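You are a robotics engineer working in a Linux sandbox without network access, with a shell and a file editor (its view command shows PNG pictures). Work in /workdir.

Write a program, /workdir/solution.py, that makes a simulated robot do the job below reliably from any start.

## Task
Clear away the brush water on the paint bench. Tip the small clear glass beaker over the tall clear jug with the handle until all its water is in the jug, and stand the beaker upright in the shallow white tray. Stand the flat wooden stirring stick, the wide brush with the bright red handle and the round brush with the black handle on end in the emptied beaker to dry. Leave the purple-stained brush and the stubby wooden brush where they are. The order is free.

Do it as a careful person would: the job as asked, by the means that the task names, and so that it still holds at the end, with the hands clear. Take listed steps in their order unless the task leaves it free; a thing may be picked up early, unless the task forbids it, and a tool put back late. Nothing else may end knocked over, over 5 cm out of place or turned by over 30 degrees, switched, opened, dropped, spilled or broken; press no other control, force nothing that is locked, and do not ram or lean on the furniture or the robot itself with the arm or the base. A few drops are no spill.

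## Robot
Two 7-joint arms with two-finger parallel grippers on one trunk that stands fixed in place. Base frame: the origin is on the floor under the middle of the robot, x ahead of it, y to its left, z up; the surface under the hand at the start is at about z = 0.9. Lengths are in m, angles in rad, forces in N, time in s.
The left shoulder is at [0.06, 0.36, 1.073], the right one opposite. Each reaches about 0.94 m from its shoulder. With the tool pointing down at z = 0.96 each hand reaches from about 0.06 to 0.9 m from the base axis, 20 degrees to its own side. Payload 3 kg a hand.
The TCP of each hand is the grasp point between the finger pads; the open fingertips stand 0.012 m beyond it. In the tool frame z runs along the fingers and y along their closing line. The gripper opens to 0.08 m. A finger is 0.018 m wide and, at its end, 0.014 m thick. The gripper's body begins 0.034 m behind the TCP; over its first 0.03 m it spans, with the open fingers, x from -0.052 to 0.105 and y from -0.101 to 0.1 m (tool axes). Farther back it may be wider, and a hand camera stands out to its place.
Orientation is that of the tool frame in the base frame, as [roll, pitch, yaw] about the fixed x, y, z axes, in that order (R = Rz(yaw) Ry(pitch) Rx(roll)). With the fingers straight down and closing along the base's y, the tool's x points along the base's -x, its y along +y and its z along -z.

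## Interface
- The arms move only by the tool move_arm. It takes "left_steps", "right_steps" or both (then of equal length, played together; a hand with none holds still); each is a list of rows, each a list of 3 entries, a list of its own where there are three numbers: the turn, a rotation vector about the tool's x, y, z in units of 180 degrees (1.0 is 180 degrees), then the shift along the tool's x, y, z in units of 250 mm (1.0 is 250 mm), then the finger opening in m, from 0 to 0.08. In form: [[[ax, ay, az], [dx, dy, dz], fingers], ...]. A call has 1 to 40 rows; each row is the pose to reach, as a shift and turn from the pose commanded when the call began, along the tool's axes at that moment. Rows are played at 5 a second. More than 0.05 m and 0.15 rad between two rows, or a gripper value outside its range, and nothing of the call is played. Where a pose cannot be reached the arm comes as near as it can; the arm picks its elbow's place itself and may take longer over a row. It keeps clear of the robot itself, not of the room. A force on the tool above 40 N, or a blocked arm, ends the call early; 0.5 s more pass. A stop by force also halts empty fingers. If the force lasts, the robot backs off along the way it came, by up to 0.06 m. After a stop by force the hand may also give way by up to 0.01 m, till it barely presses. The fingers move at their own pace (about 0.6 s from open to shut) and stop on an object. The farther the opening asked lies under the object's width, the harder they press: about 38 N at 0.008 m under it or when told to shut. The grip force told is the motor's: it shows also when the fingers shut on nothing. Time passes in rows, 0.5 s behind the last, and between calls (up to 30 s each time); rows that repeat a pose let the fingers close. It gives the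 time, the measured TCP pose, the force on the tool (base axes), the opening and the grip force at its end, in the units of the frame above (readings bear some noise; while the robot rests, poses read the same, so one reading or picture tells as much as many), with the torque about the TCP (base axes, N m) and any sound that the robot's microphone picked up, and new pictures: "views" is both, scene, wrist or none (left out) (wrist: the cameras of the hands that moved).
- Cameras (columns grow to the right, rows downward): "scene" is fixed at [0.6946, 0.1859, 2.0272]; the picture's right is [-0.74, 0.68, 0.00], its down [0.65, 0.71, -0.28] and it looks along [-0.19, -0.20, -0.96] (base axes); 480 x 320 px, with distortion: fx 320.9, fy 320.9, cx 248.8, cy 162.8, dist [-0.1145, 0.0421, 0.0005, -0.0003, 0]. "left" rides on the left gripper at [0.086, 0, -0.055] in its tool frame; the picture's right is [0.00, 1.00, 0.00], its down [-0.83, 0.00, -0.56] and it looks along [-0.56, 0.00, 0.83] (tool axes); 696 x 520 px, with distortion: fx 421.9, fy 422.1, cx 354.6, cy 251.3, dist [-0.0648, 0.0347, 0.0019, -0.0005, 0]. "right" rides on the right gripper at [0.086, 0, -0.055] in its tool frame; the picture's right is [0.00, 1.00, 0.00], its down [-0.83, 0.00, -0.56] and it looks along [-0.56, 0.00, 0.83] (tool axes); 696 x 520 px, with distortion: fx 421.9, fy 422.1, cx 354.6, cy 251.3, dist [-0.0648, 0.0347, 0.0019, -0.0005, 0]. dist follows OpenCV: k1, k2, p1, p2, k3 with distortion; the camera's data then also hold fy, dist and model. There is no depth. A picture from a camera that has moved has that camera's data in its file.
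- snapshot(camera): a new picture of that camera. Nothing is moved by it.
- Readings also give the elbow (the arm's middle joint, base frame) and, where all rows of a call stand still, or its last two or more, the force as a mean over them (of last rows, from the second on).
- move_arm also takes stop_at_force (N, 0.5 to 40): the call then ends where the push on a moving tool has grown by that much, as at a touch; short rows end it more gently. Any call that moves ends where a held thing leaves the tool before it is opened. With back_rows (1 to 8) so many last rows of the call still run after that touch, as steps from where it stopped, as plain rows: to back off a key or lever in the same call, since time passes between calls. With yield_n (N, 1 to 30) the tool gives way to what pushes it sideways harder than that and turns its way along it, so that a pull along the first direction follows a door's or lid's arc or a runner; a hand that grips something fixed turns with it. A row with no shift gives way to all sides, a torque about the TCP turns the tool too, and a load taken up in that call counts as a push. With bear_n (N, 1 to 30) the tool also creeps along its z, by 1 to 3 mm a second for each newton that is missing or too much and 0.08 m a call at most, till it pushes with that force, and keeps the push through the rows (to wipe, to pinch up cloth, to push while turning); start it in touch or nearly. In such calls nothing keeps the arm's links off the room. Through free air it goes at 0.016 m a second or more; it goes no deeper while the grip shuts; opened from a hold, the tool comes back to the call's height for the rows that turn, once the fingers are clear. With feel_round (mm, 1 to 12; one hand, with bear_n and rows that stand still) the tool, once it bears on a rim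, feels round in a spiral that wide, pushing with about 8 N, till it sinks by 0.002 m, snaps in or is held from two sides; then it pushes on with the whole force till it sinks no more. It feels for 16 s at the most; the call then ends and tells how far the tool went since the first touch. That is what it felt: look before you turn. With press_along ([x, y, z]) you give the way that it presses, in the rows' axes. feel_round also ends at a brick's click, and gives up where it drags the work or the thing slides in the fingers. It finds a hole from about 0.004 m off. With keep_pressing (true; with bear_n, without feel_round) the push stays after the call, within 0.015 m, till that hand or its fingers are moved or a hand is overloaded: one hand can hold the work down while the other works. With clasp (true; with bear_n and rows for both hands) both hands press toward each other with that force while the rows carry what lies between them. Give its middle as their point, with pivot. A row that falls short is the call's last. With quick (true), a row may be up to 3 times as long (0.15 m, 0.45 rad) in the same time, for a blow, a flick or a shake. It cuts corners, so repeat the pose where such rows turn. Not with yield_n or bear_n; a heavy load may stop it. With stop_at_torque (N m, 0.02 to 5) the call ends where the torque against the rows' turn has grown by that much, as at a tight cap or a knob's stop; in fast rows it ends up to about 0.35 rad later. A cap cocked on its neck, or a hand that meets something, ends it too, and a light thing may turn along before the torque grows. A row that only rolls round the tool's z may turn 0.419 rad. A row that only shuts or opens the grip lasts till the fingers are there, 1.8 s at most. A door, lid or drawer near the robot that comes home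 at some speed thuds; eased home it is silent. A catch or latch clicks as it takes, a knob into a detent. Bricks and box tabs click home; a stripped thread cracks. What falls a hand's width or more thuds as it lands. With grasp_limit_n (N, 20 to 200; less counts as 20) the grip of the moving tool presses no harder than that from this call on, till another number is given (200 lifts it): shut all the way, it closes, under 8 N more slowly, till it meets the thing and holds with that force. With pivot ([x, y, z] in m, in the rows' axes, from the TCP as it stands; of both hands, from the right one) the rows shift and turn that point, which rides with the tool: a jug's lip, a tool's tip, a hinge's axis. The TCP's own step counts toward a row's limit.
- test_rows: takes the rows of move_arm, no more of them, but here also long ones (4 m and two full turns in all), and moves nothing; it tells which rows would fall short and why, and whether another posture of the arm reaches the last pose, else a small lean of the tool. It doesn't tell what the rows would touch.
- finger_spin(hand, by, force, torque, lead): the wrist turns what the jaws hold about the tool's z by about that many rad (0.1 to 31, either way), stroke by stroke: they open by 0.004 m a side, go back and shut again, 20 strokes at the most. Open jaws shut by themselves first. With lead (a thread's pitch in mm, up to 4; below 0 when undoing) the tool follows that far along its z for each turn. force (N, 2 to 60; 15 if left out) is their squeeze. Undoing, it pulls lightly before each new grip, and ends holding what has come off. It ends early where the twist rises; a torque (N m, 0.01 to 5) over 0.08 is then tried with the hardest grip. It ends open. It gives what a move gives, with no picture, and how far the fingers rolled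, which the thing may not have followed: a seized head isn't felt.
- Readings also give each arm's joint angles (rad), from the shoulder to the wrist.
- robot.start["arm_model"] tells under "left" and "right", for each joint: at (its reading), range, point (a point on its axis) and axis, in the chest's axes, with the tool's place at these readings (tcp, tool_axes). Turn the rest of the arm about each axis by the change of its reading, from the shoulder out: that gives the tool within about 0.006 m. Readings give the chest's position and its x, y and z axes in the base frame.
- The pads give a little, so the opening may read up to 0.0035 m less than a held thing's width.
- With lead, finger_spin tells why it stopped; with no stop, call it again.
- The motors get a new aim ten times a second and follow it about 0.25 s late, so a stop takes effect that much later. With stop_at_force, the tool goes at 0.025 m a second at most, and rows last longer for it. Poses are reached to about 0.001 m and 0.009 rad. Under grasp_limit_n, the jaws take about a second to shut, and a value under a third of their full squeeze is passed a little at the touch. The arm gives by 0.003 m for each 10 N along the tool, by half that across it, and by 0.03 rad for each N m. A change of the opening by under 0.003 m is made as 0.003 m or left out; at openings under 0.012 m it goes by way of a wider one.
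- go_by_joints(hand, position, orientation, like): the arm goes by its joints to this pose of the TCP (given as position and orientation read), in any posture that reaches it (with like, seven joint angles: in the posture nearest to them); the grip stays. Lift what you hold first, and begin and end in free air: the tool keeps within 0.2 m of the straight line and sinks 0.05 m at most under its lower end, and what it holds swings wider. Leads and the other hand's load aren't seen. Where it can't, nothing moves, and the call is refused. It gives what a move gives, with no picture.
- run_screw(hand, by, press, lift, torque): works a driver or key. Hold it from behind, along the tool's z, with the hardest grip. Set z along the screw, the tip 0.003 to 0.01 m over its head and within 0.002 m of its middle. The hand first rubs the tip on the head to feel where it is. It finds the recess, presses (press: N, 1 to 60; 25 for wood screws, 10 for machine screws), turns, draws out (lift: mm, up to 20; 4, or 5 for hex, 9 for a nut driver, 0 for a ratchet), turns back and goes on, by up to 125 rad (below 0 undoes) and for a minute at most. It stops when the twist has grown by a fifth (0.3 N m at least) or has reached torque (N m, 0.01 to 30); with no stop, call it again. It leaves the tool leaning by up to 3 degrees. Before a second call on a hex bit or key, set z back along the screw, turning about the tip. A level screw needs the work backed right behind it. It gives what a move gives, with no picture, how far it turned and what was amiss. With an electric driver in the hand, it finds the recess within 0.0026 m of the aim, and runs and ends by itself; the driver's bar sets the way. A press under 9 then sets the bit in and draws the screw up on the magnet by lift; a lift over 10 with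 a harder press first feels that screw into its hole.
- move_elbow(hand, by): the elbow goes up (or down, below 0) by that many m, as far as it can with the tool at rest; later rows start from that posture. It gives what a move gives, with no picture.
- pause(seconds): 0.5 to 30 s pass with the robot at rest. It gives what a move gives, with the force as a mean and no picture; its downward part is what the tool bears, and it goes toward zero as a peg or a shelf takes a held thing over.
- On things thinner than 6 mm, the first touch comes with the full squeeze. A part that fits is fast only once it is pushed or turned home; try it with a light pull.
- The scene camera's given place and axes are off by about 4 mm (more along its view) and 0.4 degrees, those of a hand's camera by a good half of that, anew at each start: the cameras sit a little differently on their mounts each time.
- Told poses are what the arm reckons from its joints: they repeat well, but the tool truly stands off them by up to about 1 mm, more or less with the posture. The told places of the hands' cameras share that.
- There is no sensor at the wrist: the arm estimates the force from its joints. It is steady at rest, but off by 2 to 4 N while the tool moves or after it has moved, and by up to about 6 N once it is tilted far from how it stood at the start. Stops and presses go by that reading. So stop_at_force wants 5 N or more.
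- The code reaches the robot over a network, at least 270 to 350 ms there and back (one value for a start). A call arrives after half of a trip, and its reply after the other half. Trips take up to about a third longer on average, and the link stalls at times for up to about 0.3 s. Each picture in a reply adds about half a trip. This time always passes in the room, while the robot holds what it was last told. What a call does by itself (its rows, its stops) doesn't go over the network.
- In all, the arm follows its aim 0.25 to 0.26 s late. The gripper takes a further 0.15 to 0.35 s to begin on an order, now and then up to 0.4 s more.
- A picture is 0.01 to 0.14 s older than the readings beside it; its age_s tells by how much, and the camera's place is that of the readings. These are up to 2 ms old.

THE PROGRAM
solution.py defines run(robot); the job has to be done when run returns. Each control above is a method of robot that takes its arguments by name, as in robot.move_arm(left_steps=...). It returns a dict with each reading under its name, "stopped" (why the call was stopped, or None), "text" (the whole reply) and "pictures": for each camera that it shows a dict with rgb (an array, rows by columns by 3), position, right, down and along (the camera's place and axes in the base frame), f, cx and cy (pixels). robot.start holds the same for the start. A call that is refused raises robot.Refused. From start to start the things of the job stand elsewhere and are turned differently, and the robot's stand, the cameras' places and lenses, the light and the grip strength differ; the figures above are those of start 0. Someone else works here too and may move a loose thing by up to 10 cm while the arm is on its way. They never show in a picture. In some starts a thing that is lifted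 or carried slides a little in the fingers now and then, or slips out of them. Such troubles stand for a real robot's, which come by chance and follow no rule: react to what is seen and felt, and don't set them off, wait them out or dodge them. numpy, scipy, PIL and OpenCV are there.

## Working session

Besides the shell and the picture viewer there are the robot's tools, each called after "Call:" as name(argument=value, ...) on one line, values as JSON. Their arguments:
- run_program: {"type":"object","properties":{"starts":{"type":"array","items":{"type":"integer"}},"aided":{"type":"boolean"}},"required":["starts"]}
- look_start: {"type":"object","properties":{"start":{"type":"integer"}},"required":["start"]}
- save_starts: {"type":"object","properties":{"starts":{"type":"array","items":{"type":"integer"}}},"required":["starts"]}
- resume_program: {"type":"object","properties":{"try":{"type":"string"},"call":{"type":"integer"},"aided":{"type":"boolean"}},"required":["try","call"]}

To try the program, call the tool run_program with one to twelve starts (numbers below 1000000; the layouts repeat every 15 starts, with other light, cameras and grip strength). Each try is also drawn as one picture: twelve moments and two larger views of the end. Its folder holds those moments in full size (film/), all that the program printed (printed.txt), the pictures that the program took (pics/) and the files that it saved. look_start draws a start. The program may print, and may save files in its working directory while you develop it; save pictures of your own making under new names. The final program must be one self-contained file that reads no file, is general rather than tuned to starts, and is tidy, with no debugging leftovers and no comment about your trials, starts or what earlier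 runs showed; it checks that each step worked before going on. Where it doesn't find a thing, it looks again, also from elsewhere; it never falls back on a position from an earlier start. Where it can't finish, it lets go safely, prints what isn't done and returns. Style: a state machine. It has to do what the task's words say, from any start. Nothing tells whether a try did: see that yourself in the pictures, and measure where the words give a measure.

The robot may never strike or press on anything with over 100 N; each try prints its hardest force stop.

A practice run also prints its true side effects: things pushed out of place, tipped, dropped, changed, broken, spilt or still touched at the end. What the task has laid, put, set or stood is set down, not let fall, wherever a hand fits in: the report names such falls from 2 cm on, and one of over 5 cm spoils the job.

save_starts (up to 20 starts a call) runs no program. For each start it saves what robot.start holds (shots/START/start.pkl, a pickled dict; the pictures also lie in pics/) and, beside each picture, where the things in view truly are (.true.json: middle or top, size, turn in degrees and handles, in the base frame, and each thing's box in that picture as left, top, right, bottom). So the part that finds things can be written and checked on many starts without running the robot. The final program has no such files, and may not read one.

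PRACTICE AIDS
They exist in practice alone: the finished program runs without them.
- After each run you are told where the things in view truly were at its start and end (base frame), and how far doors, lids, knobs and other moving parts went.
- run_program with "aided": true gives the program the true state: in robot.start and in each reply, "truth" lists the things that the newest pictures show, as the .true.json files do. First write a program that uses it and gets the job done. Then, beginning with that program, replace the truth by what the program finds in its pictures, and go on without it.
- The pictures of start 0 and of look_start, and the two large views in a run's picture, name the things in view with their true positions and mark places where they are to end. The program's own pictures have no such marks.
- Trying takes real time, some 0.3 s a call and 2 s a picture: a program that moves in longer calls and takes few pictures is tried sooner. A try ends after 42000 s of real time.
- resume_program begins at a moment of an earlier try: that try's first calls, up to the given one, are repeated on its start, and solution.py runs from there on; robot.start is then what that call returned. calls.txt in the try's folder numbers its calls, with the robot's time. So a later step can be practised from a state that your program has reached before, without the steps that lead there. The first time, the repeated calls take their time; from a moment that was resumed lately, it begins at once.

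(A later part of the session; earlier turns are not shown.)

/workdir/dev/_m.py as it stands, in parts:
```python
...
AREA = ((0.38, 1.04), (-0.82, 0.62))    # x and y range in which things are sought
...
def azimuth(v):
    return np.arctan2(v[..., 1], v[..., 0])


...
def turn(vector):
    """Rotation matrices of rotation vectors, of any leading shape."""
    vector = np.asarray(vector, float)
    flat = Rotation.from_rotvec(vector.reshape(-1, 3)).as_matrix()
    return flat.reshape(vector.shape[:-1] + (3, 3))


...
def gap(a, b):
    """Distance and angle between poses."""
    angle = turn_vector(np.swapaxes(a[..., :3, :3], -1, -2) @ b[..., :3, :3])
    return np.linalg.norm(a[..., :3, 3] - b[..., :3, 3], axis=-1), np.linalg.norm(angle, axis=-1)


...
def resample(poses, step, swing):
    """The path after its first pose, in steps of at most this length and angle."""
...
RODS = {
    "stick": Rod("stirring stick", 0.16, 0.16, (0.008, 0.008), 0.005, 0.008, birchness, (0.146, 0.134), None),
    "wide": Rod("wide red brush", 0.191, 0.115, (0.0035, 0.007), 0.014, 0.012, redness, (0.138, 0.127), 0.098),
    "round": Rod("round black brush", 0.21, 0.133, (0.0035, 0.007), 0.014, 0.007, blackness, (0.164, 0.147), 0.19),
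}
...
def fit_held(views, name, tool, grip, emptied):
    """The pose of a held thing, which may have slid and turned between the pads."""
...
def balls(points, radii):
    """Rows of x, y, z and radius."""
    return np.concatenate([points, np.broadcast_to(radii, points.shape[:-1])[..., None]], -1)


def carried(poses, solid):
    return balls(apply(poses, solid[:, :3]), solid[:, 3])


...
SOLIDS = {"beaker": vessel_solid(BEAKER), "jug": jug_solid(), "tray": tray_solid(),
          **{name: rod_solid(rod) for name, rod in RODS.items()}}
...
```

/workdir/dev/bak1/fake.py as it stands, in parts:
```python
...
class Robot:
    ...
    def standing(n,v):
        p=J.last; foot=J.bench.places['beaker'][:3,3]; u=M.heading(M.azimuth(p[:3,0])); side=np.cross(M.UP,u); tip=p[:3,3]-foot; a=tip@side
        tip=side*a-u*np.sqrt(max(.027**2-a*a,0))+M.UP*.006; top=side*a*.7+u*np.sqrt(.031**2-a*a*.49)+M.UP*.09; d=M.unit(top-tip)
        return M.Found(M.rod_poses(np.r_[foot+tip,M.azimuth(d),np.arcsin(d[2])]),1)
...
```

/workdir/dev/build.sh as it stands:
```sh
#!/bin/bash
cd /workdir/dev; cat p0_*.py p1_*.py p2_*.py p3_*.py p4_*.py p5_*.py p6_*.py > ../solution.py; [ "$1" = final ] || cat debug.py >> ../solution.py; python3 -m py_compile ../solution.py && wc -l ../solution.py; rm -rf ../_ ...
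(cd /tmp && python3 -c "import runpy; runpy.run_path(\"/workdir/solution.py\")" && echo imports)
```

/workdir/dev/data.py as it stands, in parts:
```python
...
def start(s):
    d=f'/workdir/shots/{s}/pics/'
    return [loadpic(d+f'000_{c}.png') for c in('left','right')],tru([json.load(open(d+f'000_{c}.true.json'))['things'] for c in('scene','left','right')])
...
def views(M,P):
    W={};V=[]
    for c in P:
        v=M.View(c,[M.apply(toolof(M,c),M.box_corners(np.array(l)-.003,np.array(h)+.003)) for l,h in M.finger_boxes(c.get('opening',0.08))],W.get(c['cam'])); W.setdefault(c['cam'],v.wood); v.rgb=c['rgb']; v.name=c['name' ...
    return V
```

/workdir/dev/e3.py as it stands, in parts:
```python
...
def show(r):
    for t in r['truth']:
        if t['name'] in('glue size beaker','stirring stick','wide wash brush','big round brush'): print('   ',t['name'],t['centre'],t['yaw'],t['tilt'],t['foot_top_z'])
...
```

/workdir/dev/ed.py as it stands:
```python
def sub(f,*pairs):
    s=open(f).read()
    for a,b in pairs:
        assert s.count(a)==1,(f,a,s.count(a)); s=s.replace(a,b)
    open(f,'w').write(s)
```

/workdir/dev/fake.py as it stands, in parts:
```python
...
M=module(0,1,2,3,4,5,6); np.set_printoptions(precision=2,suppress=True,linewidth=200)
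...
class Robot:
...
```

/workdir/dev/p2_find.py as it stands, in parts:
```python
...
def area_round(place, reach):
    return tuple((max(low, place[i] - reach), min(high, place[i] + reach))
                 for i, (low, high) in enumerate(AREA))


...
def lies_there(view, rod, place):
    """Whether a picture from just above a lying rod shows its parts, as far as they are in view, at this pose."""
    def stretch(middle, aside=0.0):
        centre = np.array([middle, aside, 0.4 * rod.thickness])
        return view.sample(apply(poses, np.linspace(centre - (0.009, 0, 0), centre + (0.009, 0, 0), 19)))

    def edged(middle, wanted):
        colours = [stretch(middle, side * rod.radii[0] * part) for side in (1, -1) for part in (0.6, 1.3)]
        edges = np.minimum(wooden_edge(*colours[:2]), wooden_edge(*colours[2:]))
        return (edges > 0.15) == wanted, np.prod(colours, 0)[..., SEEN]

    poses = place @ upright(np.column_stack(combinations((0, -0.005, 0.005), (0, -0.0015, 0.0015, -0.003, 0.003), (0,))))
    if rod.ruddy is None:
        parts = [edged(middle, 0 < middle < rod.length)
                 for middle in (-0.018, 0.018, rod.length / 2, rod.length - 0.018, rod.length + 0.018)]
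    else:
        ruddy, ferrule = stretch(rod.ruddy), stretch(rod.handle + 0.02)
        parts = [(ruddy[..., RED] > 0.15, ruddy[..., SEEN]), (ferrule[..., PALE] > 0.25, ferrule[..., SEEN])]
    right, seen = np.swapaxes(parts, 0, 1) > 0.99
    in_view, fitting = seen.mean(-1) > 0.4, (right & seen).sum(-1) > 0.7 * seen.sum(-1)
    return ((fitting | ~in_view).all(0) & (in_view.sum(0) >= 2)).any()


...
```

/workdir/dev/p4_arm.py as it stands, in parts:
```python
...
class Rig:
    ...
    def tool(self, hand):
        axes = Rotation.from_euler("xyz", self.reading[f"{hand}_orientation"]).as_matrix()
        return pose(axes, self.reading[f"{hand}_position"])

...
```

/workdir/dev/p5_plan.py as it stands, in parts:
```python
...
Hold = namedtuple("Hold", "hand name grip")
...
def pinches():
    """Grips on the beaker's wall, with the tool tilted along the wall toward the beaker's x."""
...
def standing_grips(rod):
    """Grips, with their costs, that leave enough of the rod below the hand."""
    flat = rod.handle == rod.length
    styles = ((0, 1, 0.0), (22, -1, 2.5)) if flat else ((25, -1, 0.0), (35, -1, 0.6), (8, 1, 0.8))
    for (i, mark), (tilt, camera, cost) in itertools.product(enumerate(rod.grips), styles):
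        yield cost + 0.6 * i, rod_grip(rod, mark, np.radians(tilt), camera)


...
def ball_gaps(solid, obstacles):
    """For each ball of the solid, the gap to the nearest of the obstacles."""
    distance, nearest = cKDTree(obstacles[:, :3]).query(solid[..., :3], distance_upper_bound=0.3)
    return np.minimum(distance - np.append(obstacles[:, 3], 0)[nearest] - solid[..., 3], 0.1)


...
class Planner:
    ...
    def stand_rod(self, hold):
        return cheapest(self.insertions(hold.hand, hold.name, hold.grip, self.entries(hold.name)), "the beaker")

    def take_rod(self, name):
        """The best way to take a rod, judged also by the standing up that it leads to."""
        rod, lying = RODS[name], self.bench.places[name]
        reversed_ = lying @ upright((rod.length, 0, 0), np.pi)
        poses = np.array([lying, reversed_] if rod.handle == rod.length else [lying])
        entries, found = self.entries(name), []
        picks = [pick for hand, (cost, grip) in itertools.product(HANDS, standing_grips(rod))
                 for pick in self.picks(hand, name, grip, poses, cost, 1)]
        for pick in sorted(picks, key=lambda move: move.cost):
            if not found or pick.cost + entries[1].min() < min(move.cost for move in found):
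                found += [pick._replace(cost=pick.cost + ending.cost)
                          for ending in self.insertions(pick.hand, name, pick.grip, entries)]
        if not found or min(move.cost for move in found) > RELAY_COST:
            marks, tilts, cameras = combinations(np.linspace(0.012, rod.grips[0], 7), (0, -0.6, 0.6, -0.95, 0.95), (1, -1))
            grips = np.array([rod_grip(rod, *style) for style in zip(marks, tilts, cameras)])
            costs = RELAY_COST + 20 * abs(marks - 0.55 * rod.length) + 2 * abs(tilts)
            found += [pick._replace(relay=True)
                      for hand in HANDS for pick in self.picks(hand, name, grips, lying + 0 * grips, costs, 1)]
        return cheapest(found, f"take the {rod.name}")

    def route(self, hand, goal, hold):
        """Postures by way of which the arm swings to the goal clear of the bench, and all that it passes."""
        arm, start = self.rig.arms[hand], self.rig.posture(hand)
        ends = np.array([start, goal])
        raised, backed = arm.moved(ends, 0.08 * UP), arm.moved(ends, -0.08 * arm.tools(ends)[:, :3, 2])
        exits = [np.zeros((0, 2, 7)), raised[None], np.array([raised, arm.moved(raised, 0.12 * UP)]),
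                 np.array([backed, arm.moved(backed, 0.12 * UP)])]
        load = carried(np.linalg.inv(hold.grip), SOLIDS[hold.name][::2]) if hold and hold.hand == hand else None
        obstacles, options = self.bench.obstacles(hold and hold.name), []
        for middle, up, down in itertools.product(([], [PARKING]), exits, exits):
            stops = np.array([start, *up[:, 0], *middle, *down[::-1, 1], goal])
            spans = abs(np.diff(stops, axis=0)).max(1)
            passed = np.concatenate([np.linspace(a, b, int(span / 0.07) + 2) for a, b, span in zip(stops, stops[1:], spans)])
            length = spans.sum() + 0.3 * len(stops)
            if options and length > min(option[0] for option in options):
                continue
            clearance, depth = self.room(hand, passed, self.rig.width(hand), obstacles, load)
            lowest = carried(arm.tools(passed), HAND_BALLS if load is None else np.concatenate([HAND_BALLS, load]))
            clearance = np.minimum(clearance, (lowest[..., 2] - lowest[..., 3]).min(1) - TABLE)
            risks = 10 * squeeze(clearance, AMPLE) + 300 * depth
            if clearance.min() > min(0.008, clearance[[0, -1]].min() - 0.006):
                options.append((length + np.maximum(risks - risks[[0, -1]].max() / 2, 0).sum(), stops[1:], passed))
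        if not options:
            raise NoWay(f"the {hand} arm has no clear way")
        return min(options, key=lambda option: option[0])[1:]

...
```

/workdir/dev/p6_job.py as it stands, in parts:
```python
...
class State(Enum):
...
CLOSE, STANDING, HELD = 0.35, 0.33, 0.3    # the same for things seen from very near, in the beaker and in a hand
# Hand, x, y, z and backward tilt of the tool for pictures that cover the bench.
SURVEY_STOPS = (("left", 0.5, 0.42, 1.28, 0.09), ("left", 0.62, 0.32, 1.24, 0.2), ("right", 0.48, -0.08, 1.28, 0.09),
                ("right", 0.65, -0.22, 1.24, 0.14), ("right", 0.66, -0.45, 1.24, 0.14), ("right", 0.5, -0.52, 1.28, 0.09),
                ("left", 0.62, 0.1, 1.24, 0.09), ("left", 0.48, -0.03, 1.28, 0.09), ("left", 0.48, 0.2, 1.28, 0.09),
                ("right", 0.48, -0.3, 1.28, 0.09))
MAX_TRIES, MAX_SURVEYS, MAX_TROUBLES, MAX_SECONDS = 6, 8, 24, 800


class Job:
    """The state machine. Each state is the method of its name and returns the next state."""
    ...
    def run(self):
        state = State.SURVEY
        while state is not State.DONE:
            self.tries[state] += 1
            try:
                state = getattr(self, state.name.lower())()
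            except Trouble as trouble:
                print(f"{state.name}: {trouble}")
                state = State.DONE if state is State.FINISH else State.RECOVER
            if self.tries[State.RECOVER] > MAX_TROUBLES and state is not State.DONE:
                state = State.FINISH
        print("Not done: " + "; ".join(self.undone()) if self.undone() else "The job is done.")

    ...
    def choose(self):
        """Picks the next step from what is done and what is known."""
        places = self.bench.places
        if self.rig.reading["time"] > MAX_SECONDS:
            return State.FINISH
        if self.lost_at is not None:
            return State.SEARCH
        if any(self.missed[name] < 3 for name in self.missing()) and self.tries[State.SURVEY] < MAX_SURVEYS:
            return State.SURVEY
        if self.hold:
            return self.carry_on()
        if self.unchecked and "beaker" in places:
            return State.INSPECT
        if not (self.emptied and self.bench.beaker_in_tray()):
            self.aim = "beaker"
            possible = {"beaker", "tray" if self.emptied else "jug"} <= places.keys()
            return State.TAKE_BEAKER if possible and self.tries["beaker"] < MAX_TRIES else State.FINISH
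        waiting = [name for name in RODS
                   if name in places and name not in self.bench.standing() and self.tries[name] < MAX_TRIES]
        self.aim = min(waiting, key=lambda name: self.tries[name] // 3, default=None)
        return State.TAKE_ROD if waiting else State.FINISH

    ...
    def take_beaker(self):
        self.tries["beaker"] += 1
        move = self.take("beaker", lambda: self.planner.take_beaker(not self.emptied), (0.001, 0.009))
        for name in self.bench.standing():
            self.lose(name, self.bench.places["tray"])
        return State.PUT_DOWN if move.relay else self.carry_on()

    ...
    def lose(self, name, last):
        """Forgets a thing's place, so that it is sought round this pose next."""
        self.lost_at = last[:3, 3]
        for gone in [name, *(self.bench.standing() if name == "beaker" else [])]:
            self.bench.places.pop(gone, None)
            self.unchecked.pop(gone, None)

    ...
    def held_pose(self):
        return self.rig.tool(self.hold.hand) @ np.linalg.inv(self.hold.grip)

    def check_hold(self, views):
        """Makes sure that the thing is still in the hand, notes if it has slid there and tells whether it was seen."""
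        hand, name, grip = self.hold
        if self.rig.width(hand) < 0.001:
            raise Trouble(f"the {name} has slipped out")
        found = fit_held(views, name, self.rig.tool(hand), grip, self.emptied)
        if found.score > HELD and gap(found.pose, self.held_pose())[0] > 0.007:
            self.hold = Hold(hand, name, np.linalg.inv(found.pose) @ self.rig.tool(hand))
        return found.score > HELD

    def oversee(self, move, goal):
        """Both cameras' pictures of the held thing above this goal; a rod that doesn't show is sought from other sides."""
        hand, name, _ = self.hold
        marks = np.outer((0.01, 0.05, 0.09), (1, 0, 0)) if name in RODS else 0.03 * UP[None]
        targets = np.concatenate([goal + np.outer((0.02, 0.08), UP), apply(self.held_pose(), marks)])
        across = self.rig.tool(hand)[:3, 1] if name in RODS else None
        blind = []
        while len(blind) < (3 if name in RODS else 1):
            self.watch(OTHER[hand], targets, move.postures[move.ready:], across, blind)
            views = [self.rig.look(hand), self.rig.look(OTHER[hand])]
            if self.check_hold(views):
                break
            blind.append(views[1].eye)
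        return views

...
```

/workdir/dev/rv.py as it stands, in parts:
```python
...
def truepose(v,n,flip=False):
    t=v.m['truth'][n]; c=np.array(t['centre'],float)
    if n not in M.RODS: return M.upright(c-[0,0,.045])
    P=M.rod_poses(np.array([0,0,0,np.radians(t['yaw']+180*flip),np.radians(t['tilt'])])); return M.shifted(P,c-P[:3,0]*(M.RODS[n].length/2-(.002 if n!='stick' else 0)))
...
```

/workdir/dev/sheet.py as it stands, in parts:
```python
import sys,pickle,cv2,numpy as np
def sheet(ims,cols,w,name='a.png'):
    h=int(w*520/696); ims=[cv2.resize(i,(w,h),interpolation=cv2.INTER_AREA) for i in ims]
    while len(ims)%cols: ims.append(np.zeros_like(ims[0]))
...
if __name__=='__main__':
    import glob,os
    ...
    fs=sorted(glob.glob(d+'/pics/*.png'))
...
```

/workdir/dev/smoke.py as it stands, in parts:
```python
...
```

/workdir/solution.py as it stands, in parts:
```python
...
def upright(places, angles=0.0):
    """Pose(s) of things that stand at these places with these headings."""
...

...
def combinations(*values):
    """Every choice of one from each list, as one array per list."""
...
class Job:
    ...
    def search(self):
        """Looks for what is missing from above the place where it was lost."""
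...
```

```bash
cd /workdir/dev; cat > t33.py <<'E'
from fake import *
import rv
for s in eval(sys.argv[1]):
    meta=pickle.load(open(f'/workdir/runs/012_start{s}/views.pkl','rb')); seen=set()
    R=Robot(pickle.load(open(f'/workdir/shots/{s%15}/start.pkl','rb')),{},[]); J=M.Job(R)
    for m in meta:
        if m['state']=='stand_rod' and m['hold'][1] not in seen:
            h,n,g=m['hold']; seen.add(n); J.bench.places=dict(m['places']); mv=J.planner.stand_rod(M.Hold(h,n,g))
            v=types.SimpleNamespace(m=m); foot=rv.truepose(v,'beaker')[:3,3]; route=mv.route[1:-1]; D=M.resample(route,.003,.05)
            others=[M.carried(rv.truepose(v,k,k=='stick' and np.cos(np.radians(m['truth'][k]['yaw'])-M.azimuth(J.bench.places[k][:3,0]))<0),M.SOLIDS[k]) for k in J.bench.standing()]
            gaps=M.ball_gaps(M.carried(D,M.SOLIDS[n]),np.concatenate(others)) if others else np.full((len(D),2),.1)
            a=M.azimuth(route[-1,:3,0]); loc=(route[:,:3,3]-J.bench.places['beaker'][:3,3])@M.turn(M.UP*a)
            print(s,n,f'cost {mv.cost:.1f} az {np.degrees(a):.0f} rise {np.degrees(np.arcsin(route[[0,-1],2,0])).round()}',(loc[:,:2]*1000).round().astype(int).tolist(),'tip gap',round(gaps[:,0].min()*1000),'any',round(gaps.min()*1000),flush=True)
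E
export OMP_NUM_THREADS=1; python3 t33.py '(47,48,49,51,52,53,54,56,57,58)'
```

```text
47 stick cost 0.8 az 75 rise [64. 64.] [[13, 0], [13, 0], [6, 0], [-7, 0], [-20, 0]] tip gap 100 any 100
47 wide cost 1.8 az 60 rise [76. 76.] [[11, -7], [9, -9], [11, -17], [5, -17], [-2, -17]] tip gap 7 any 6
47 round cost 4.1 az 105 rise [76. 76.] [[11, 7], [9, 9], [11, 17], [5, 17], [-2, 17]] tip gap 3 any 2
48 stick cost 0.7 az 60 rise [64. 64.] [[13, 0], [13, 0], [6, 0], [-7, 0], [-20, 0]] tip gap 100 any 100
48 wide cost 1.3 az 60 rise [76. 76.] [[9, -9], [6, -11], [2, -17], [-4, -17], [-11, -17]] tip gap 5 any 4
48 round cost 3.2 az 60 rise [76. 76.] [[7, -9], [0, -9], [-7, -9], [-13, -9], [-20, -9]] tip gap 3 any 3
49 stick cost 0.7 az 60 rise [64. 64.] [[13, 0], [13, 0], [6, 0], [-7, 0], [-20, 0]] tip gap 100 any 100
49 wide cost 2.3 az 75 rise [76. 76.] [[11, 7], [9, 9], [11, 17], [5, 17], [-2, 17]] tip gap 7 any 6
49 round cost 6.7 az 30 rise [76. 76.] [[11, -7], [9, -9], [11, -17], [5, -17], [-2, -17]] tip gap 4 any 3
51 stick cost 0.7 az 60 rise [64. 64.] [[13, 0], [13, 0], [6, 0], [-7, 0], [-20, 0]] tip gap 100 any 100
51 wide cost 2.0 az 45 rise [76. 76.] [[11, -7], [9, -9], [11, -17], [5, -17], [-2, -17]] tip gap 6 any 5
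51 round cost 5.0 az 60 rise [76. 76.] [[7, -9], [0, -9], [-7, -9], [-13, -9], [-20, -9]] tip gap 1 any 1
52 stick cost 0.8 az 60 rise [64. 64.] [[13, 0], [13, 0], [6, 0], [-7, 0], [-20, 0]] tip gap 100 any 100
52 wide cost 2.0 az 75 rise [76. 76.] [[11, 7], [9, 9], [11, 17], [5, 17], [-2, 17]] tip gap 7 any 6
52 round cost 4.5 az 60 rise [76. 76.] [[7, 9], [0, 9], [-7, 9], [-13, 9], [-20, 9]] tip gap -3 any -3
53 stick cost 0.7 az 60 rise [64. 64.] [[13, 0], [13, 0], [6, 0], [-7, 0], [-20, 0]] tip gap 100 any 100
53 wide cost 2.1 az 45 rise [76. 76.] [[11, -7], [9, -9], [11, -17], [5, -17], [-2, -17]] tip gap 9 any 8
53 round cost 4.4 az 60 rise [76. 76.] [[7, 9], [0, 9], [-7, 9], [-13, 9], [-20, 9]] tip gap 0 any 0
54 stick cost 0.7 az 60 rise [64. 64.] [[13, 0], [13, 0], [6, 0], [-7, 0], [-20, 0]] tip gap 100 any 100
54 wide cost 1.3 az 60 rise [76. 76.] [[9, 9], [6, 11], [2, 17], [-4, 17], [-11, 17]] tip gap 7 any 6
54 round cost 5.0 az 105 rise [76. 76.] [[9, 9], [6, 11], [2, 17], [-4, 17], [-11, 17]] tip gap 1 any 1
56 stick cost 0.7 az 60 rise [64. 64.] [[13, 0], [13, 0], [6, 0], [-7, 0], [-20, 0]] tip gap 100 any 100
56 wide cost 1.3 az 60 rise [76. 76.] [[9, 9], [6, 11], [2, 17], [-4, 17], [-11, 17]] tip gap 5 any 5
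56 round cost 3.4 az 60 rise [76. 76.] [[7, 9], [0, 9], [-7, 9], [-13, 9], [-20, 9]] tip gap 3 any 3
57 stick cost 0.7 az 60 rise [64. 64.] [[13, 0], [13, 0], [6, 0], [-7, 0], [-20, 0]] tip gap 100 any 100
57 wide cost 1.8 az 45 rise [76. 76.] [[11, -7], [9, -9], [11, -17], [5, -17], [-2, -17]] tip gap 6 any 5
57 round cost 3.2 az 60 rise [76. 76.] [[7, -9], [0, -9], [-7, -9], [-13, -9], [-20, -9]] tip gap 2 any 2
58 stick cost 0.8 az 60 rise [64. 64.] [[13, 0], [13, 0], [6, 0], [-7, 0], [-20, 0]] tip gap 100 any 100
58 wide cost 1.5 az 60 rise [76. 76.] [[9, -9], [6, -11], [2, -17], [-4, -17], [-11, -17]] tip gap 5 any 4
58 round cost 1.3 az 90 rise [76. 76.] [[9, 9], [6, 11], [2, 17], [-4, 17], [-11, 17]] tip gap 7 any 7
```

```bash
cd /workdir/dev; cat > e_.py <<'E'
from ed import sub
sub('p6_job.py',
('''                state = State.DONE if state is State.FINISH else State.RECOVER
            if self.tries[State.RECOVER] > MAX_TROUBLES and state is not State.DONE:
                state = State.FINISH
''','''                state = State.RECOVER if self.tries[State.FINISH] < 3 else State.DONE
'''),
('''        if self.rig.reading["time"] > MAX_SECONDS:
''','''        if self.rig.reading["time"] > MAX_SECONDS or self.tries[State.RECOVER] > MAX_TROUBLES:
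'''),
('''        if self.unchecked and "beaker" in places:
''','''        if self.unchecked and {"beaker", "tray"} <= places.keys():
'''),
('''            self.lose(name, self.bench.places["tray"])
''','''            self.lose(name, self.bench.places.get("tray", self.held_pose()))
'''))
sub('p2_find.py',
('''    return tuple((max(low, place[i] - reach), min(high, place[i] + reach))
                 for i, (low, high) in enumerate(AREA))
''','''    middle = np.clip(place[:2], *np.transpose(AREA))
    return tuple((max(low, at - reach), min(high, at + reach)) for at, (low, high) in zip(middle, AREA))
'''))
E
python3 e_.py; rm e_.py; export OMP_NUM_THREADS=1; (timeout 560 python3 fake.py 'range(0,8)' > /tmp/f0.txt 2>&1 &); sleep 2; timeout 560 python3 fake.py 'range(8,15)' > /tmp/f1.txt 2>&1; sleep 30; cat /tmp/f0.txt /tmp/f1.txt
```

```text
0 () SURVEY take_b:r4.7 pour:r2.6 v place_:r0.8 v stick:l1.0 stand_:l0.6 v v = wide:r2.7 stand_:r2.0 v v = round:r2.1 stand_:r1.7 = v = <The job is done.> || robot 275 cpu 16 {'take_beaker': 2, 'viewpoints': 4, 'take_rod': 6, 'stand_rod': 1} {'arms': 50}
1 () SURVEY take_b:r9.1 pour:r1.5 v place_:r5.5 v stick:l1.0 stand_:l0.7 v v = wide:r3.2 stand_:r2.6 v v = round:r4.8 stand_:r3.1 = v = <The job is done.> || robot 281 cpu 14 {'viewpoints': 4, 'take_rod': 6, 'stand_rod': 1} {'arms': 42}
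2 () SURVEY take_b:r7.0 pour:r2.9 v place_:r2.6 v stick:l1.2 stand_:l0.7 v v = wide:r2.6 stand_:r2.0 v v = round:l3.5 stand_:l2.1 v v = <The job is done.> || robot 295 cpu 19 {'take_beaker': 2, 'viewpoints': 5, 'take_rod': 8, 'stand_rod': 1} {'arms': 33}
3 () SURVEY take_b:r4.3 pour:r2.2 v place_:r0.8 v stick:l1.0 stand_:l0.6 v v = wide:r3.0 stand_:r2.1 v v = round:l3.9 stand_:l2.3 v v = <The job is done.> || robot 284 cpu 16 {'take_beaker': 2, 'viewpoints': 5, 'take_rod': 6, 'stand_rod': 2} {'arms': 36, 't green tube': 17}
4 () SURVEY take_b:r5.0 pour:r2.9 v place_:r0.9 v stick:l1.0 stand_:l0.6 v v = wide:r13.6 RELAY put_do:r0.8 wide:l3.5 stand_:l2.4 v v = round:r2.5 stand_:r1.9 v v = <The job is done.> || robot 307 cpu 14 {'take_beaker': 2, 'viewpoints': 4, 'take_rod': 5, 'stand_rod': 1} {'arms': 32, 'llow wax tin': 1}
5 () SURVEY take_b:l5.6 pour:l2.4 v place_:l1.5 v stick:l1.2 stand_:l0.7 v v = wide:r4.3 stand_:r2.4 v v = round:l3.5 stand_:l2.8 v v = <The job is done.> || robot 283 cpu 18 {'take_beaker': 2, 'viewpoints': 5, 'take_rod': 7, 'stand_rod': 2} {'arms': 25, 't green tube': 17}
6 () SURVEY take_b:r4.5 pour:r1.1 v place_:r1.4 v stick:l2.3 stand_:l0.9 v v = wide:r12.6 RELAY put_do:r2.1 wide:r2.8 stand_:r2.0 v v = round:r3.4 stand_:r2.4 = v = <The job is done.> || robot 315 cpu 12 {'route': 1, 'take_beaker': 2, 'viewpoints': 4, 'take_rod': 4, 'stand_rod': 1} {'tained brush': 11, 'arms': 32}
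7 () SURVEY take_b:r4.2 pour:r1.3 v place_:r1.1 v stick:l1.1 stand_:l0.7 v v = wide:r2.8 stand_:r2.0 v v = round:r2.4 stand_:r1.7 = v = <The job is done.> || robot 276 cpu 11 {'take_beaker': 2, 'viewpoints': 4, 'take_rod': 3} {'ent red tube': 0, 'arms': 32}
8 () SURVEY take_b:r4.6 pour:r2.7 v place_:r0.7 v stick:l0.9 stand_:l0.6 v v = wide:r3.6 stand_:r2.2 v v = round:l3.4 stand_:l2.0 v v = <The job is done.> || robot 292 cpu 20 {'take_beaker': 2, 'viewpoints': 6, 'take_rod': 10, 'stand_rod': 1} {'arms': 26}
9 () SURVEY take_b:r6.3 pour:r3.1 v place_:r2.1 v stick:l1.0 stand_:l0.7 v v = wide:r2.6 stand_:r2.0 v v = round:l3.7 stand_:l2.7 v v = <The job is done.> || robot 295 cpu 18 {'take_beaker': 2, 'viewpoints': 5, 'take_rod': 7, 'stand_rod': 1} {'arms': 38, 't green tube': 17, 'llow wax tin': 17}
10 () SURVEY take_b:r6.7 pour:r3.1 v place_:r2.1 v stick:l1.0 stand_:l0.7 v v = wide:l8.7 stand_:l2.5 v v = round:r2.0 stand_:r1.7 v v = <The job is done.> || robot 274 cpu 15 {'take_beaker': 2, 'viewpoints': 6, 'take_rod': 4, 'stand_rod': 2} {'ent red tube': 18, 't green tube': 0, 'arms': 33}
11 () SURVEY take_b:r3.9 pour:r1.0 v place_:r0.9 v stick:l1.3 stand_:l0.7 v v = wide:r2.7 stand_:r2.0 v v = round:r1.9 stand_:r1.7 = v = <The job is done.> || robot 278 cpu 14 {'take_beaker': 2, 'viewpoints': 4, 'take_rod': 5, 'stand_rod': 1} {'arms': 59}
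12 () SURVEY take_b:l4.4 pour:l1.5 v place_:l1.2 v stick:l4.8 stand_:l0.7 v v = wide:r3.1 stand_:r2.4 v v = round:l4.0 stand_:l2.3 v v = <The job is done.> || robot 289 cpu 16 {'take_beaker': 4, 'viewpoints': 4, 'take_rod': 6, 'stand_rod': 1} {'arms': 43, 't green tube': 17}
13 () SURVEY take_b:r4.8 pour:r2.8 v place_:r0.9 v stick:l1.4 stand_:l0.8 v v = wide:r2.6 stand_:r2.1 v v = round:r2.2 stand_:r1.7 = v = <The job is done.> || robot 288 cpu 14 {'take_beaker': 3, 'viewpoints': 4, 'take_rod': 5, 'stand_rod': 1} {'arms': 31}
14 () SURVEY take_b:l5.1 pour:l1.2 v place_:l1.8 v stick:r13.0 RELAY put_do:r0.3 stick:r1.5 stand_:r1.3 v v = wide:r3.3 stand_:r2.6 = v = round:r3.8 stand_:r2.4 = v = <The job is done.> || robot 305 cpu 15 {'take_beaker': 3, 'viewpoints': 3, 'take_rod': 6} {'tained brush': 12, 'arms': 43}
```

```bash
cd /workdir/dev; ./build.sh final; cd ..; python3 - <<'E'
import ast,re,collections
src=open('solution.py').read(); t=ast.parse(src)
words=collections.Counter(re.findall(r'[A-Za-z_]\w*',src))
for n in ast.walk(t):
    if isinstance(n,(ast.FunctionDef,ast.ClassDef)) and words[n.name]<2: print('unused def',n.name)
    if isinstance(n,ast.Name) and isinstance(n.ctx,ast.Store) and words[n.id]<2: print('unused name',n.id)
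    if isinstance(n,ast.Attribute) and isinstance(n.ctx,ast.Store) and words[n.attr]<2: print('unused attr',n.attr)
    if isinstance(n,ast.FunctionDef):
        loads={x.id for x in ast.walk(n) if isinstance(x,ast.Name) and isinstance(x.ctx,ast.Load)}
        for x in ast.walk(n):
            if isinstance(x,ast.Name) and isinstance(x.ctx,ast.Store) and x.id not in loads and x.id!='_': print('unused local',n.name,x.id)
        for a in n.args.args:
            if a.arg not in loads and a.arg!='self': print('unused arg',n.name,a.arg)
for i,l in enumerate(src.split('\n'),1):
    if len(l)>120: print('long',i,len(l))
print([l for l in src.split('\n') if re.search(r'\bopen\(|truth|pickle|trial|debug',l)])
E
grep -n "^# ------" solution.py; sed -n '/^# -* the job/,+3p' solution.py; tail -n 5 solution.py
```

```text
1862 ../solution.py
imports
unused local carve counts
unused local carve counts
unused def survey
unused def choose
unused def inspect
unused def recover
unused def finish
long 607 121
long 1324 123
long 1343 125
long 1428 122
long 1740 123
[]
47:# ---------------------------------------------------------------- geometry
164:# ---------------------------------------------------------------- pictures
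268:# ---------------------------------------------------------------- finding things
704:# ---------------------------------------------------------------- the bench
820:# ---------------------------------------------------------------- the robot
1030:# ---------------------------------------------------------------- planning
1403:# ---------------------------------------------------------------- the job
# ---------------------------------------------------------------- the job

class State(Enum):
    SURVEY = auto()
        self.way_out = None


def run(robot):
    Job(robot).run()
```

```bash
cd /workdir/dev; cat > e_.py <<'E'
from ed import sub
sub('p2_find.py',
('''    poses = place @ upright(np.column_stack(combinations((0, -0.005, 0.005), (0, -0.0015, 0.0015, -0.003, 0.003), (0,))))
''','''    shifts = combinations((0, -0.005, 0.005), (0, -0.0015, 0.0015, -0.003, 0.003), (0,))
    poses = place @ upright(np.column_stack(shifts))
'''))
sub('p5_plan.py',
('''            marks, tilts, cameras = combinations(np.linspace(0.012, rod.grips[0], 7), (0, -0.6, 0.6, -0.95, 0.95), (1, -1))
''','''            marks, tilts, cameras = combinations(np.linspace(0.012, rod.grips[0], 7),
                                                 (0, -0.6, 0.6, -0.95, 0.95), (1, -1))
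'''),
('''            passed = np.concatenate([np.linspace(a, b, int(span / 0.07) + 2) for a, b, span in zip(stops, stops[1:], spans)])
''','''            passed = np.concatenate([np.linspace(a, b, int(span / 0.07) + 2)
                                     for a, b, span in zip(stops, stops[1:], spans)])
'''))
sub('p6_job.py',
('''SURVEY_STOPS = (("left", 0.5, 0.42, 1.28, 0.09), ("left", 0.62, 0.32, 1.24, 0.2), ("right", 0.48, -0.08, 1.28, 0.09),
                ("right", 0.65, -0.22, 1.24, 0.14), ("right", 0.66, -0.45, 1.24, 0.14), ("right", 0.5, -0.52, 1.28, 0.09),
                ("left", 0.62, 0.1, 1.24, 0.09), ("left", 0.48, -0.03, 1.28, 0.09), ("left", 0.48, 0.2, 1.28, 0.09),
                ("right", 0.48, -0.3, 1.28, 0.09))
''','''SURVEY_STOPS = (("left", 0.5, 0.42, 1.28, 0.09), ("left", 0.62, 0.32, 1.24, 0.2),
                ("right", 0.48, -0.08, 1.28, 0.09), ("right", 0.65, -0.22, 1.24, 0.14),
                ("right", 0.66, -0.45, 1.24, 0.14), ("right", 0.5, -0.52, 1.28, 0.09),
                ("left", 0.62, 0.1, 1.24, 0.09), ("left", 0.48, -0.03, 1.28, 0.09),
                ("left", 0.48, 0.2, 1.28, 0.09), ("right", 0.48, -0.3, 1.28, 0.09))
'''),
('''        """Both cameras' pictures of the held thing above this goal; a rod that doesn't show is sought from other sides."""
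''','''        """Both cameras' pictures of the held thing above this goal; from other sides if a rod doesn't show."""
'''))
E
python3 e_.py; rm e_.py; ./build.sh; OMP_NUM_THREADS=1 timeout 500 python3 smoke.py 2>&1 | tail -3; grep -c Traceback /tmp/log.txt; ./build.sh final; awk 'length>120' ../solution.py; mkdir -p bak3; cp p*.py debug.py ../solution.py bak3/; md5sum ../solution.py
```

```text
1947 ../solution.py
imports
FINISH: there is no clear way to put the beaker down
FINISH: there is no clear way to put the beaker down
Not done: the beaker does not stand in the tray; the stirring stick is not seen to stand in the beaker; the wide red brush is not seen to stand in the beaker; the round black brush is not seen to stand in the beaker
0
1866 ../solution.py
imports
0e17f4d05b9b00be21124669967f878a  ../solution.py
```

```bash
cut -c1-170 /tmp/log.txt | head -70
```

```text
   0.0    0m SURVEY None
  30.8    0m   seek jug [0, 1, 2] 0.54 at 0.743,-0.110,0.970
  30.8    0m   seek tray [0, 1, 2] 1.36 at 0.569,0.253,0.904
  30.8    0m   seek beaker [0, 1, 2] 0.87 at 0.706,-0.272,0.945 tilt 0
  30.8    0m   seek stick [0, 1, 2] 0.66 at 0.564,-0.005,0.902 az 139 rise 0
  30.8    0m   seek wide [0, 1, 2] 0.79 at 0.581,-0.118,0.907 az 166 rise 0
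  30.8    0m   seek round [0, 1, 2] 0.89 at 0.511,-0.330,0.907 az 76 rise 0
  30.8    0m TAKE_BEAKER beaker
  41.5    0m   move right cost 4.7 az 15 grip [  2.  -37.1  73.8] dq 0.00
  42.4    0m   refit beaker [10] 0.89 at 0.705,-0.272,0.945 tilt 0
  45.1    0m   refit beaker [11] 0.89 at 0.705,-0.272,0.945 tilt 0
  48.0    0m   feel right [0. 0. 0.] 0
  49.6    0m   shut right 0.0048 0
  51.9    0m POUR beaker
  58.4    0m   move right cost 2.7 az -60 grip [  2.  -37.1  73.8] dq 0.01
  63.6    0m   watch left bearing 100 rise 22 dist 0.40
  65.3    0m   held beaker [12, 13] 0.08 at 0.724,-0.073,1.071 tilt 26 change [41.3 26.1] | nominal at 0.716,-0.064,1.103 tilt 0
  65.3    0m   refit jug [12, 13] 0.69 at 0.742,-0.112,0.970
  70.0    0m   refit jug [14, 15] 0.67 at 0.742,-0.112,0.970
  84.9    0m   held beaker [16, 17] 0.05 at 0.711,-0.053,1.128 tilt 114 change [31.6  2.3] | nominal at 0.724,-0.081,1.122 tilt 116
  84.9    0m   refit jug [16, 17] 0.67 at 0.741,-0.111,0.970
  92.7    0m PLACE_BEAKER beaker
 102.1    0m   move right cost 0.8 az -15 grip [  2.  -37.1  73.8] dq 0.00
 105.3    0m   watch left bearing 80 rise 47 dist 0.40
 107.0    0m   held beaker [18, 19] 0.39 at 0.571,0.256,0.955 tilt 5 change [38.9  5.2] | nominal at 0.569,0.253,0.994 tilt 0
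 107.0    0m   refit tray [18, 19] 1.40 at 0.567,0.252,0.904
 113.5    0m   move right cost 0.5 az -15 grip [ -6.  -40.4 112.4] dq 0.00
 113.5    0m   watch left bearing 80 rise 47 dist 0.40
 115.2    0m   held beaker [20, 21] 0.41 at 0.568,0.255,0.959 tilt 4 change [34.6  4. ] | nominal at 0.567,0.252,0.994 tilt 0
 115.2    0m   refit tray [20, 21] 1.41 at 0.566,0.252,0.904
 121.5    0m   move right cost 0.5 az -15 grip [-14.4 -43.2 146.2] dq 0.00
 121.5    0m   watch left bearing 80 rise 47 dist 0.40
 123.2    0m   held beaker [22, 23] 0.36 at 0.569,0.255,0.950 tilt 1 change [44.2  0.9] | nominal at 0.566,0.252,0.994 tilt 0
 123.2    0m   refit tray [22, 23] 1.39 at 0.567,0.251,0.904
 129.6    0m   move right cost 0.5 az -15 grip [-14.7 -46.9 190.4] dq 0.01
 129.6    0m   watch left bearing 80 rise 47 dist 0.40
 131.4    0m   held beaker [24, 25] 0.44 at 0.570,0.253,0.953 tilt 1 change [41.7  0.9] | nominal at 0.566,0.250,0.994 tilt 0
 131.4    0m   refit tray [24, 25] 1.39 at 0.567,0.250,0.904
 131.4    0m !!! TROUBLE the tray does not stay in place
 131.4    0m RECOVER beaker
 131.4    0m PLACE_BEAKER beaker
 137.8    0m   move right cost 0.5 az -15 grip [-14.1 -50.3 232.1] dq 0.01
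 137.8    0m   watch left bearing 80 rise 47 dist 0.40
 139.6    0m   held beaker [26, 27] 0.43 at 0.570,0.253,0.952 tilt 0 change [41.9  0. ] | nominal at 0.567,0.250,0.994 tilt 0
 139.6    0m   refit tray [26, 27] 1.39 at 0.567,0.250,0.904
 146.0    0m   move right cost 1.1 az -15 grip [-16.1 -53.8 273.8] dq 0.01
 146.0    0m   watch left bearing 80 rise 47 dist 0.40
 147.7    0m   held beaker [28, 29] 0.43 at 0.570,0.253,0.952 tilt 0 change [41.9  0. ] | nominal at 0.567,0.250,0.994 tilt 0
 147.7    0m   refit tray [28, 29] 1.38 at 0.567,0.250,0.904
 147.7    0m !!! TROUBLE there is no clear way to the tray
 147.7    0m RECOVER beaker
 147.7    0m PLACE_BEAKER beaker
 147.7    0m !!! TROUBLE there is no clear way to the tray
 147.7    0m RECOVER beaker
 147.7    0m PUT_DOWN beaker
 147.7    0m !!! TROUBLE there is no clear way to put the beaker down
 147.7    0m RECOVER beaker
 147.7    0m PLACE_BEAKER beaker
 147.7    0m !!! TROUBLE there is no clear way to the tray
 147.7    0m RECOVER beaker
 147.7    0m PLACE_BEAKER beaker
 147.7    0m !!! TROUBLE there is no clear way to the tray
 147.7    0m RECOVER beaker
 147.7    0m PLACE_BEAKER beaker
 147.7    0m !!! TROUBLE there is no clear way to the tray
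 147.7    0m RECOVER beaker
 147.7    0m PUT_DOWN beaker
 147.7    0m !!! TROUBLE there is no clear way to put the beaker down
 147.7    0m RECOVER beaker
 147.7    0m PLACE_BEAKER beaker
```

```bash
cd /workdir/runs; grep "held beaker" 01[12]_*/log.txt | sed 's/log.txt: *[0-9.]* *[0-9]*m *held beaker//; s/at [-0-9.,]* //' | cut -c5-160
```

```text
start31/ [12, 13] 0.25 tilt 3 err [-0.7  4.6 -0.9] T yaw -57.0 tilt 0 change [1.4 3.4] | nominal  [0.1 3.2 0.2] 
start31/ [16, 17] 0.14 tilt 91 err [-10.5  26.7   0.2] T yaw 113.0 tilt 116 change [42.  25.2] | nominal  [ 2.8 -1.   3.9] 
start31/ [18, 19] 0.33 tilt 2 err [-2.7  2.1 -1.7] T yaw 4.0 tilt 1 change [2.5 2. ] | nominal  [-3.1  1.9 -0.1] 
start35/ [12, 13] 0.19 tilt 7 err [ 1.7 -1.3 -6.4] T yaw -3.0 tilt 2 change [13.   7.2] | nominal  [-1.5 -5.7  1. ] 
start35/ [16, 17] 0.19 tilt 104 err [-2.3 -8.8  2.3] T yaw -41.0 tilt 114 change [17.5 11.5] | nominal  [2.7 1.4 3.8] 
start35/ [18, 19] 0.34 tilt 2 err [-0.4 -1.2 -3. ] T yaw -48.0 tilt 2 change [6.8 2.3] | nominal  [-4.4 -2.   0.5] 
start36/ [12, 13] 0.16 tilt 12 err [  4.7  -1.  -15.2] T yaw 159.0 tilt 1 change [22.5 11.7] | nominal  [-1.8  3.7  0.3] 
start36/ [16, 17] 0.33 tilt 111 err [0.6 2.  1.9] T yaw -90.0 tilt 115 change [7.8 5.2] | nominal  [ 2.8 -0.5  4.1] 
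start36/ [18, 19] 0.43 tilt 4 err [-1.1  1.5 -1.5] T yaw -171.0 tilt 5 change [5. 4.] | nominal  [ 0.7  1.  -1.3] 
start40/ [12, 13] 0.30 tilt 0 err [ 0.6  0.7 -2.5] T yaw 100.0 tilt 0 change [2.8 0. ] | nominal  [-0.5  2.3 -0.5] 
start40/ [16, 17] 0.17 tilt 89 err [-13.4  30.6   0.9] T yaw -19.0 tilt 116 change [44.3 26.9] | nominal  [1.3 0.4 3.1] 
start40/ [18, 19] 0.62 tilt 2 err [-1.4  1.7 -0.7] T yaw 145.0 tilt 0 change [2.4 2. ] | nominal  [-2.   1.8  0.3] 
start44/ [12, 13] 0.34 tilt 3 err [ 1.  -2.2 -3.9] T yaw -29.0 tilt 1 change [7.3 2.6] | nominal  [-1.9 -4.6  0.6] 
start44/ [16, 17] 0.22 tilt 110 err [-0.6 -3.   2. ] T yaw -53.0 tilt 118 change [5.3 6. ] | nominal  [-0.5 -3.   2.6] 
start44/ [18, 19] 0.48 tilt 1 err [ 0.3 -2.  -1.6] T yaw -44.0 tilt 2 change [2.6 1.1] | nominal  [ 0.3 -2.3 -4.1] 
start47/ [17, 18] 0.23 tilt 9 err [ 1.4  2.4 -3.8] T yaw -161.0 tilt 1 change [13.7  8.9] | nominal  [ 4.1 -3.   1. ] 
start47/ [21, 22] 0.44 tilt 111 err [0.8 2.4 0.5] T yaw -146.0 tilt 115 change [6.7 4.6] | nominal  [0.4 3.3 3.5] 
start47/ [23, 24] 0.47 tilt 2 err [1.8 0.5 0.7] T yaw -160.0 tilt 1 change [5.6 1.4] | nominal  [ 4.  -3.4  1.2] 
start48/ [12, 13] 0.20 tilt 11 err [ 2.3 -0.6 -9.1] T yaw 54.0 tilt 1 change [14.7 10.6] | nominal  [-0.   1.9  0.7] 
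start48/ [16, 17] 0.37 tilt 112 err [ 2.  -2.1  3.3] T yaw 19.0 tilt 117 change [2.6 4. ] | nominal  [ 1.5 -1.1  3. ] 
start48/ [18, 19] 0.55 tilt 1 err [-0.1  0.9  0.1] T yaw 99.0 tilt 1 change [2.4 0.9] | nominal  [-1.5  1.2  1.2] 
start49/ [12, 13] 0.27 tilt 4 err [-0.4  2.2 -0.7] T yaw -24.0 tilt 1 change [2.7 3.4] | nominal  [-0.5  2.2  0.1] 
start49/ [16, 17] 0.12 tilt 115 err [0.9 2.1 3.2] T yaw 62.0 tilt 116 change [4.9 0.6] | nominal  [ 2.9 -2.   3.6] 
start49/ [18, 19] 0.44 tilt 1 err [-2.1  1.3 -0.6] T yaw 21.0 tilt 0 change [0.8 0.6] | nominal  [-2.4  1.3 -0.6] 
start51/ [12, 13] 0.17 tilt 8 err [ 2.9 -0.9 -7. ] T yaw 149.0 tilt 1 change [14.1  8.6] | nominal  [-1.6  2.8 -0.1] 
start51/ [16, 17] 0.32 tilt 111 err [-3.8  4.3 -0.9] T yaw -74.0 tilt 117 change [11.7  5.4] | nominal  [ 1.3 -1.5  2.2] 
start51/ [18, 19] 0.34 tilt 4 err [-0.6  1.4 -0.6] T yaw 179.0 tilt 6 change [8.6 4.6] | nominal  [ 3.   0.9 -5.2] 
start52/ [17, 18] 0.24 tilt 9 err [  4.1  -0.8 -11.6] T yaw 113.0 tilt 0 change [18.3  8.9] | nominal  [-1.6  3.5  0.7] 
start52/ [21, 22] 0.32 tilt 110 err [-3.7  6.5  2.2] T yaw -3.0 tilt 116 change [12.1  6. ] | nominal  [ 2.3 -0.4  2.8] 
start52/ [23, 24] 0.36 tilt 3 err [-0.4  1.9 -3.6] T yaw 158.0 tilt 6 change [5.2 3.4] | nominal  [ 0.5  2.2 -7.3] 
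start53/ [12, 13] 0.23 tilt 1 err [-0.   4.  -1.1] T yaw -90.0 tilt 1 change [3.2 1.1] | nominal  [-1.   5.3  0.9] 
start53/ [16, 17] 0.28 tilt 110 err [-1.5  8.1  0.5] T yaw 174.0 tilt 116 change [12.7  6. ] | nominal  [ 2.7 -0.5  1.8] 
start53/ [18, 19] 0.38 tilt 0 err [1.8 1.7 1.9] T yaw -46.0 tilt 1 change [5.5 0. ] | nominal  [-3.4  3.2  1.4] 
start54/ [12, 13] 0.11 tilt 7 err [-3.5  4.5  2.7] T yaw 166.0 tilt 1 change [8.9 7.2] | nominal  [-1.4  2.6  0.2] 
start54/ [16, 17] 0.38 tilt 120 err [ 0.2  1.8 -0.4] T yaw -99.0 tilt 116 change [2.3 3.7] | nominal  [ 2.6 -0.8  1.7] 
start54/ [18, 19] 0.51 tilt 1 err [-2.7  0.  -1. ] T yaw -119.0 tilt 0 change [2.4 0.6] | nominal  [-3.9 -0.8  0.5] 
start56/ [12, 13] 0.11 tilt 6 err [ 2.   1.2 -6.8] T yaw 122.0 tilt 0 change [11.7  6. ] | nominal  [-1.4  3.6  1.1] 
start56/ [16, 17] 0.24 tilt 109 err [-6.4  9.1  0.9] T yaw -16.0 tilt 116 change [16.4  7.2] | nominal  [ 1.9 -0.4  3. ] 
start56/ [18, 19] 0.50 tilt 0 err [-3.3  1.3 -1.7] T yaw 167.0 tilt 1 change [2.7 0.3] | nominal  [-4.   1.1  0.8] 
start57/ [12, 13] 0.30 tilt 5 err [ 0.4 -1.1 -1.6] T yaw 0.0 tilt 1 change [7.3 4.9] | nominal  [-2.5 -2.7 -0. ] 
start57/ [16, 17] 0.31 tilt 120 err [4.3 1.7 1.4] T yaw -102.0 tilt 121 change [7.3 4. ] | nominal  [-0.1 -1.3  1.4] 
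start57/ [18, 19] 0.67 tilt 0 err [-2.1 -0.1  1.5] T yaw -15.0 tilt 1 change [2.1 0. ] | nominal  [-3.6 -0.3  3. ] 
start58/ [12, 13] 0.24 tilt 1 err [0.2 2.8 0.9] T yaw -40.0 tilt 0 change [1.5 1.1] | nominal  [-0.2  3.2  0.9] 
start58/ [16, 17] 0.24 tilt 112 err [0.3 2.3 0.1] T yaw 124.0 tilt 116 change [6.3 3.7] | nominal  [ 2.4 -0.1  1.9] 
start58/ [18, 19] 0.50 tilt 1 err [-1.4  1.5  0.6] T yaw 5.0 tilt 1 change [1.5 1.1] | nominal  [-2.1  1.5  0.6] 
```

```bash
cd /workdir/dev; cat > e_.py <<'E'
from ed import sub
sub('p6_job.py',
('''        found = fit_held(views, name, self.rig.tool(hand), grip, self.emptied)
        if found.score > HELD and gap(found.pose, self.held_pose())[0] > 0.007:
            self.hold = Hold(hand, name, np.linalg.inv(found.pose) @ self.rig.tool(hand))
        return found.score > HELD
''','''        tool = self.rig.tool(hand)
        found = fit_held(views, name, tool, grip, self.emptied)
        between_pads = ball_gaps(balls(tool[None, :3, 3], 0.012), carried(found.pose, SOLIDS[name]))[0] < 0
        seen = between_pads and found.score > HELD
        if seen and gap(found.pose, self.held_pose())[0] > (0.007 if name in RODS else 0.015):
            self.hold = Hold(hand, name, np.linalg.inv(found.pose) @ tool)
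        return seen
'''))
E
python3 e_.py; rm e_.py; ./build.sh; export OMP_NUM_THREADS=1; (timeout 500 python3 smoke.py 2>&1 | tail -3 &) ; sleep 3; cat > t34.py <<'E'
from fake import *
for n in ('stick','wide','round'):
    print(n,[round(M.ball_gaps(M.balls(g[None,:3,3],.012),M.SOLIDS[n])[0]*1000) for c,g in M.standing_grips(M.RODS[n])])
print([round(M.ball_gaps(M.balls(g[None,:3,3],.012),M.SOLIDS['beaker'])[0]*1000) for c,g in M.pinches()])
print(max(M.ball_gaps(M.balls(np.array([[.039*np.cos(a),.039*np.sin(a),z]]),.012),M.SOLIDS['beaker'])[0] for a in np.linspace(0,1,30) for z in np.linspace(.06,.095,20)))
E
python3 t34.py; sleep 60; grep -c Traceback /tmp/log.txt; grep -E "TROUBLE|END|m [A-Z_]+ " /tmp/log.txt | cut -c1-120 | head -30
```

```text
1950 ../solution.py
imports
stick [-10, -7, -10, -7]
wide [-12, -11, -13, -11, -11, -13]
round [-10, -10, -11, -10, -10, -11]
[-11, -10, -7, -6]
-0.004247498144131825
TAKE_ROD: the fingers did not close on the round
TAKE_ROD: the fingers did not close on the round
Not done: the round black brush is not seen to stand in the beaker
0
   0.0    0m SURVEY None
  30.8    0m TAKE_BEAKER beaker
  55.3    0m POUR beaker
  96.5    0m PLACE_BEAKER beaker
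 121.4    0m TAKE_ROD stick
 146.3    0m STAND_ROD stick
 174.1    0m INSPECT stick
 179.7    0m TAKE_ROD wide
 196.7    0m STAND_ROD wide
 234.1    0m INSPECT wide
 239.4    0m TAKE_ROD round
 252.0    0m !!! TROUBLE the round is not under the hand
 252.0    0m RECOVER round
 254.1    0m SEARCH round
 263.7    0m TAKE_ROD round
 282.5    1m STAND_ROD round
 316.0    1m INSPECT round
 321.2    1m INSPECT round
 323.3    1m INSPECT round
 325.5    1m SEARCH round
 341.2    1m SURVEY round
 373.7    1m TAKE_ROD round
 389.3    1m !!! TROUBLE the fingers did not close on the round
 389.3    1m RECOVER round
 393.2    1m TAKE_ROD round
 404.7    1m !!! TROUBLE the fingers did not close on the round
 404.7    1m RECOVER round
 408.6    1m TAKE_ROD round
 423.8    1m !!! TROUBLE the fingers did not close on the round
 423.8    1m RECOVER round
```

```bash
cd /workdir/dev; ./build.sh final; cp p*.py debug.py ../solution.py bak3/; md5sum ../solution.py
```

```text
1869 ../solution.py
imports
93d37c8e185f138bd568cd275d9dd3f0  ../solution.py
```

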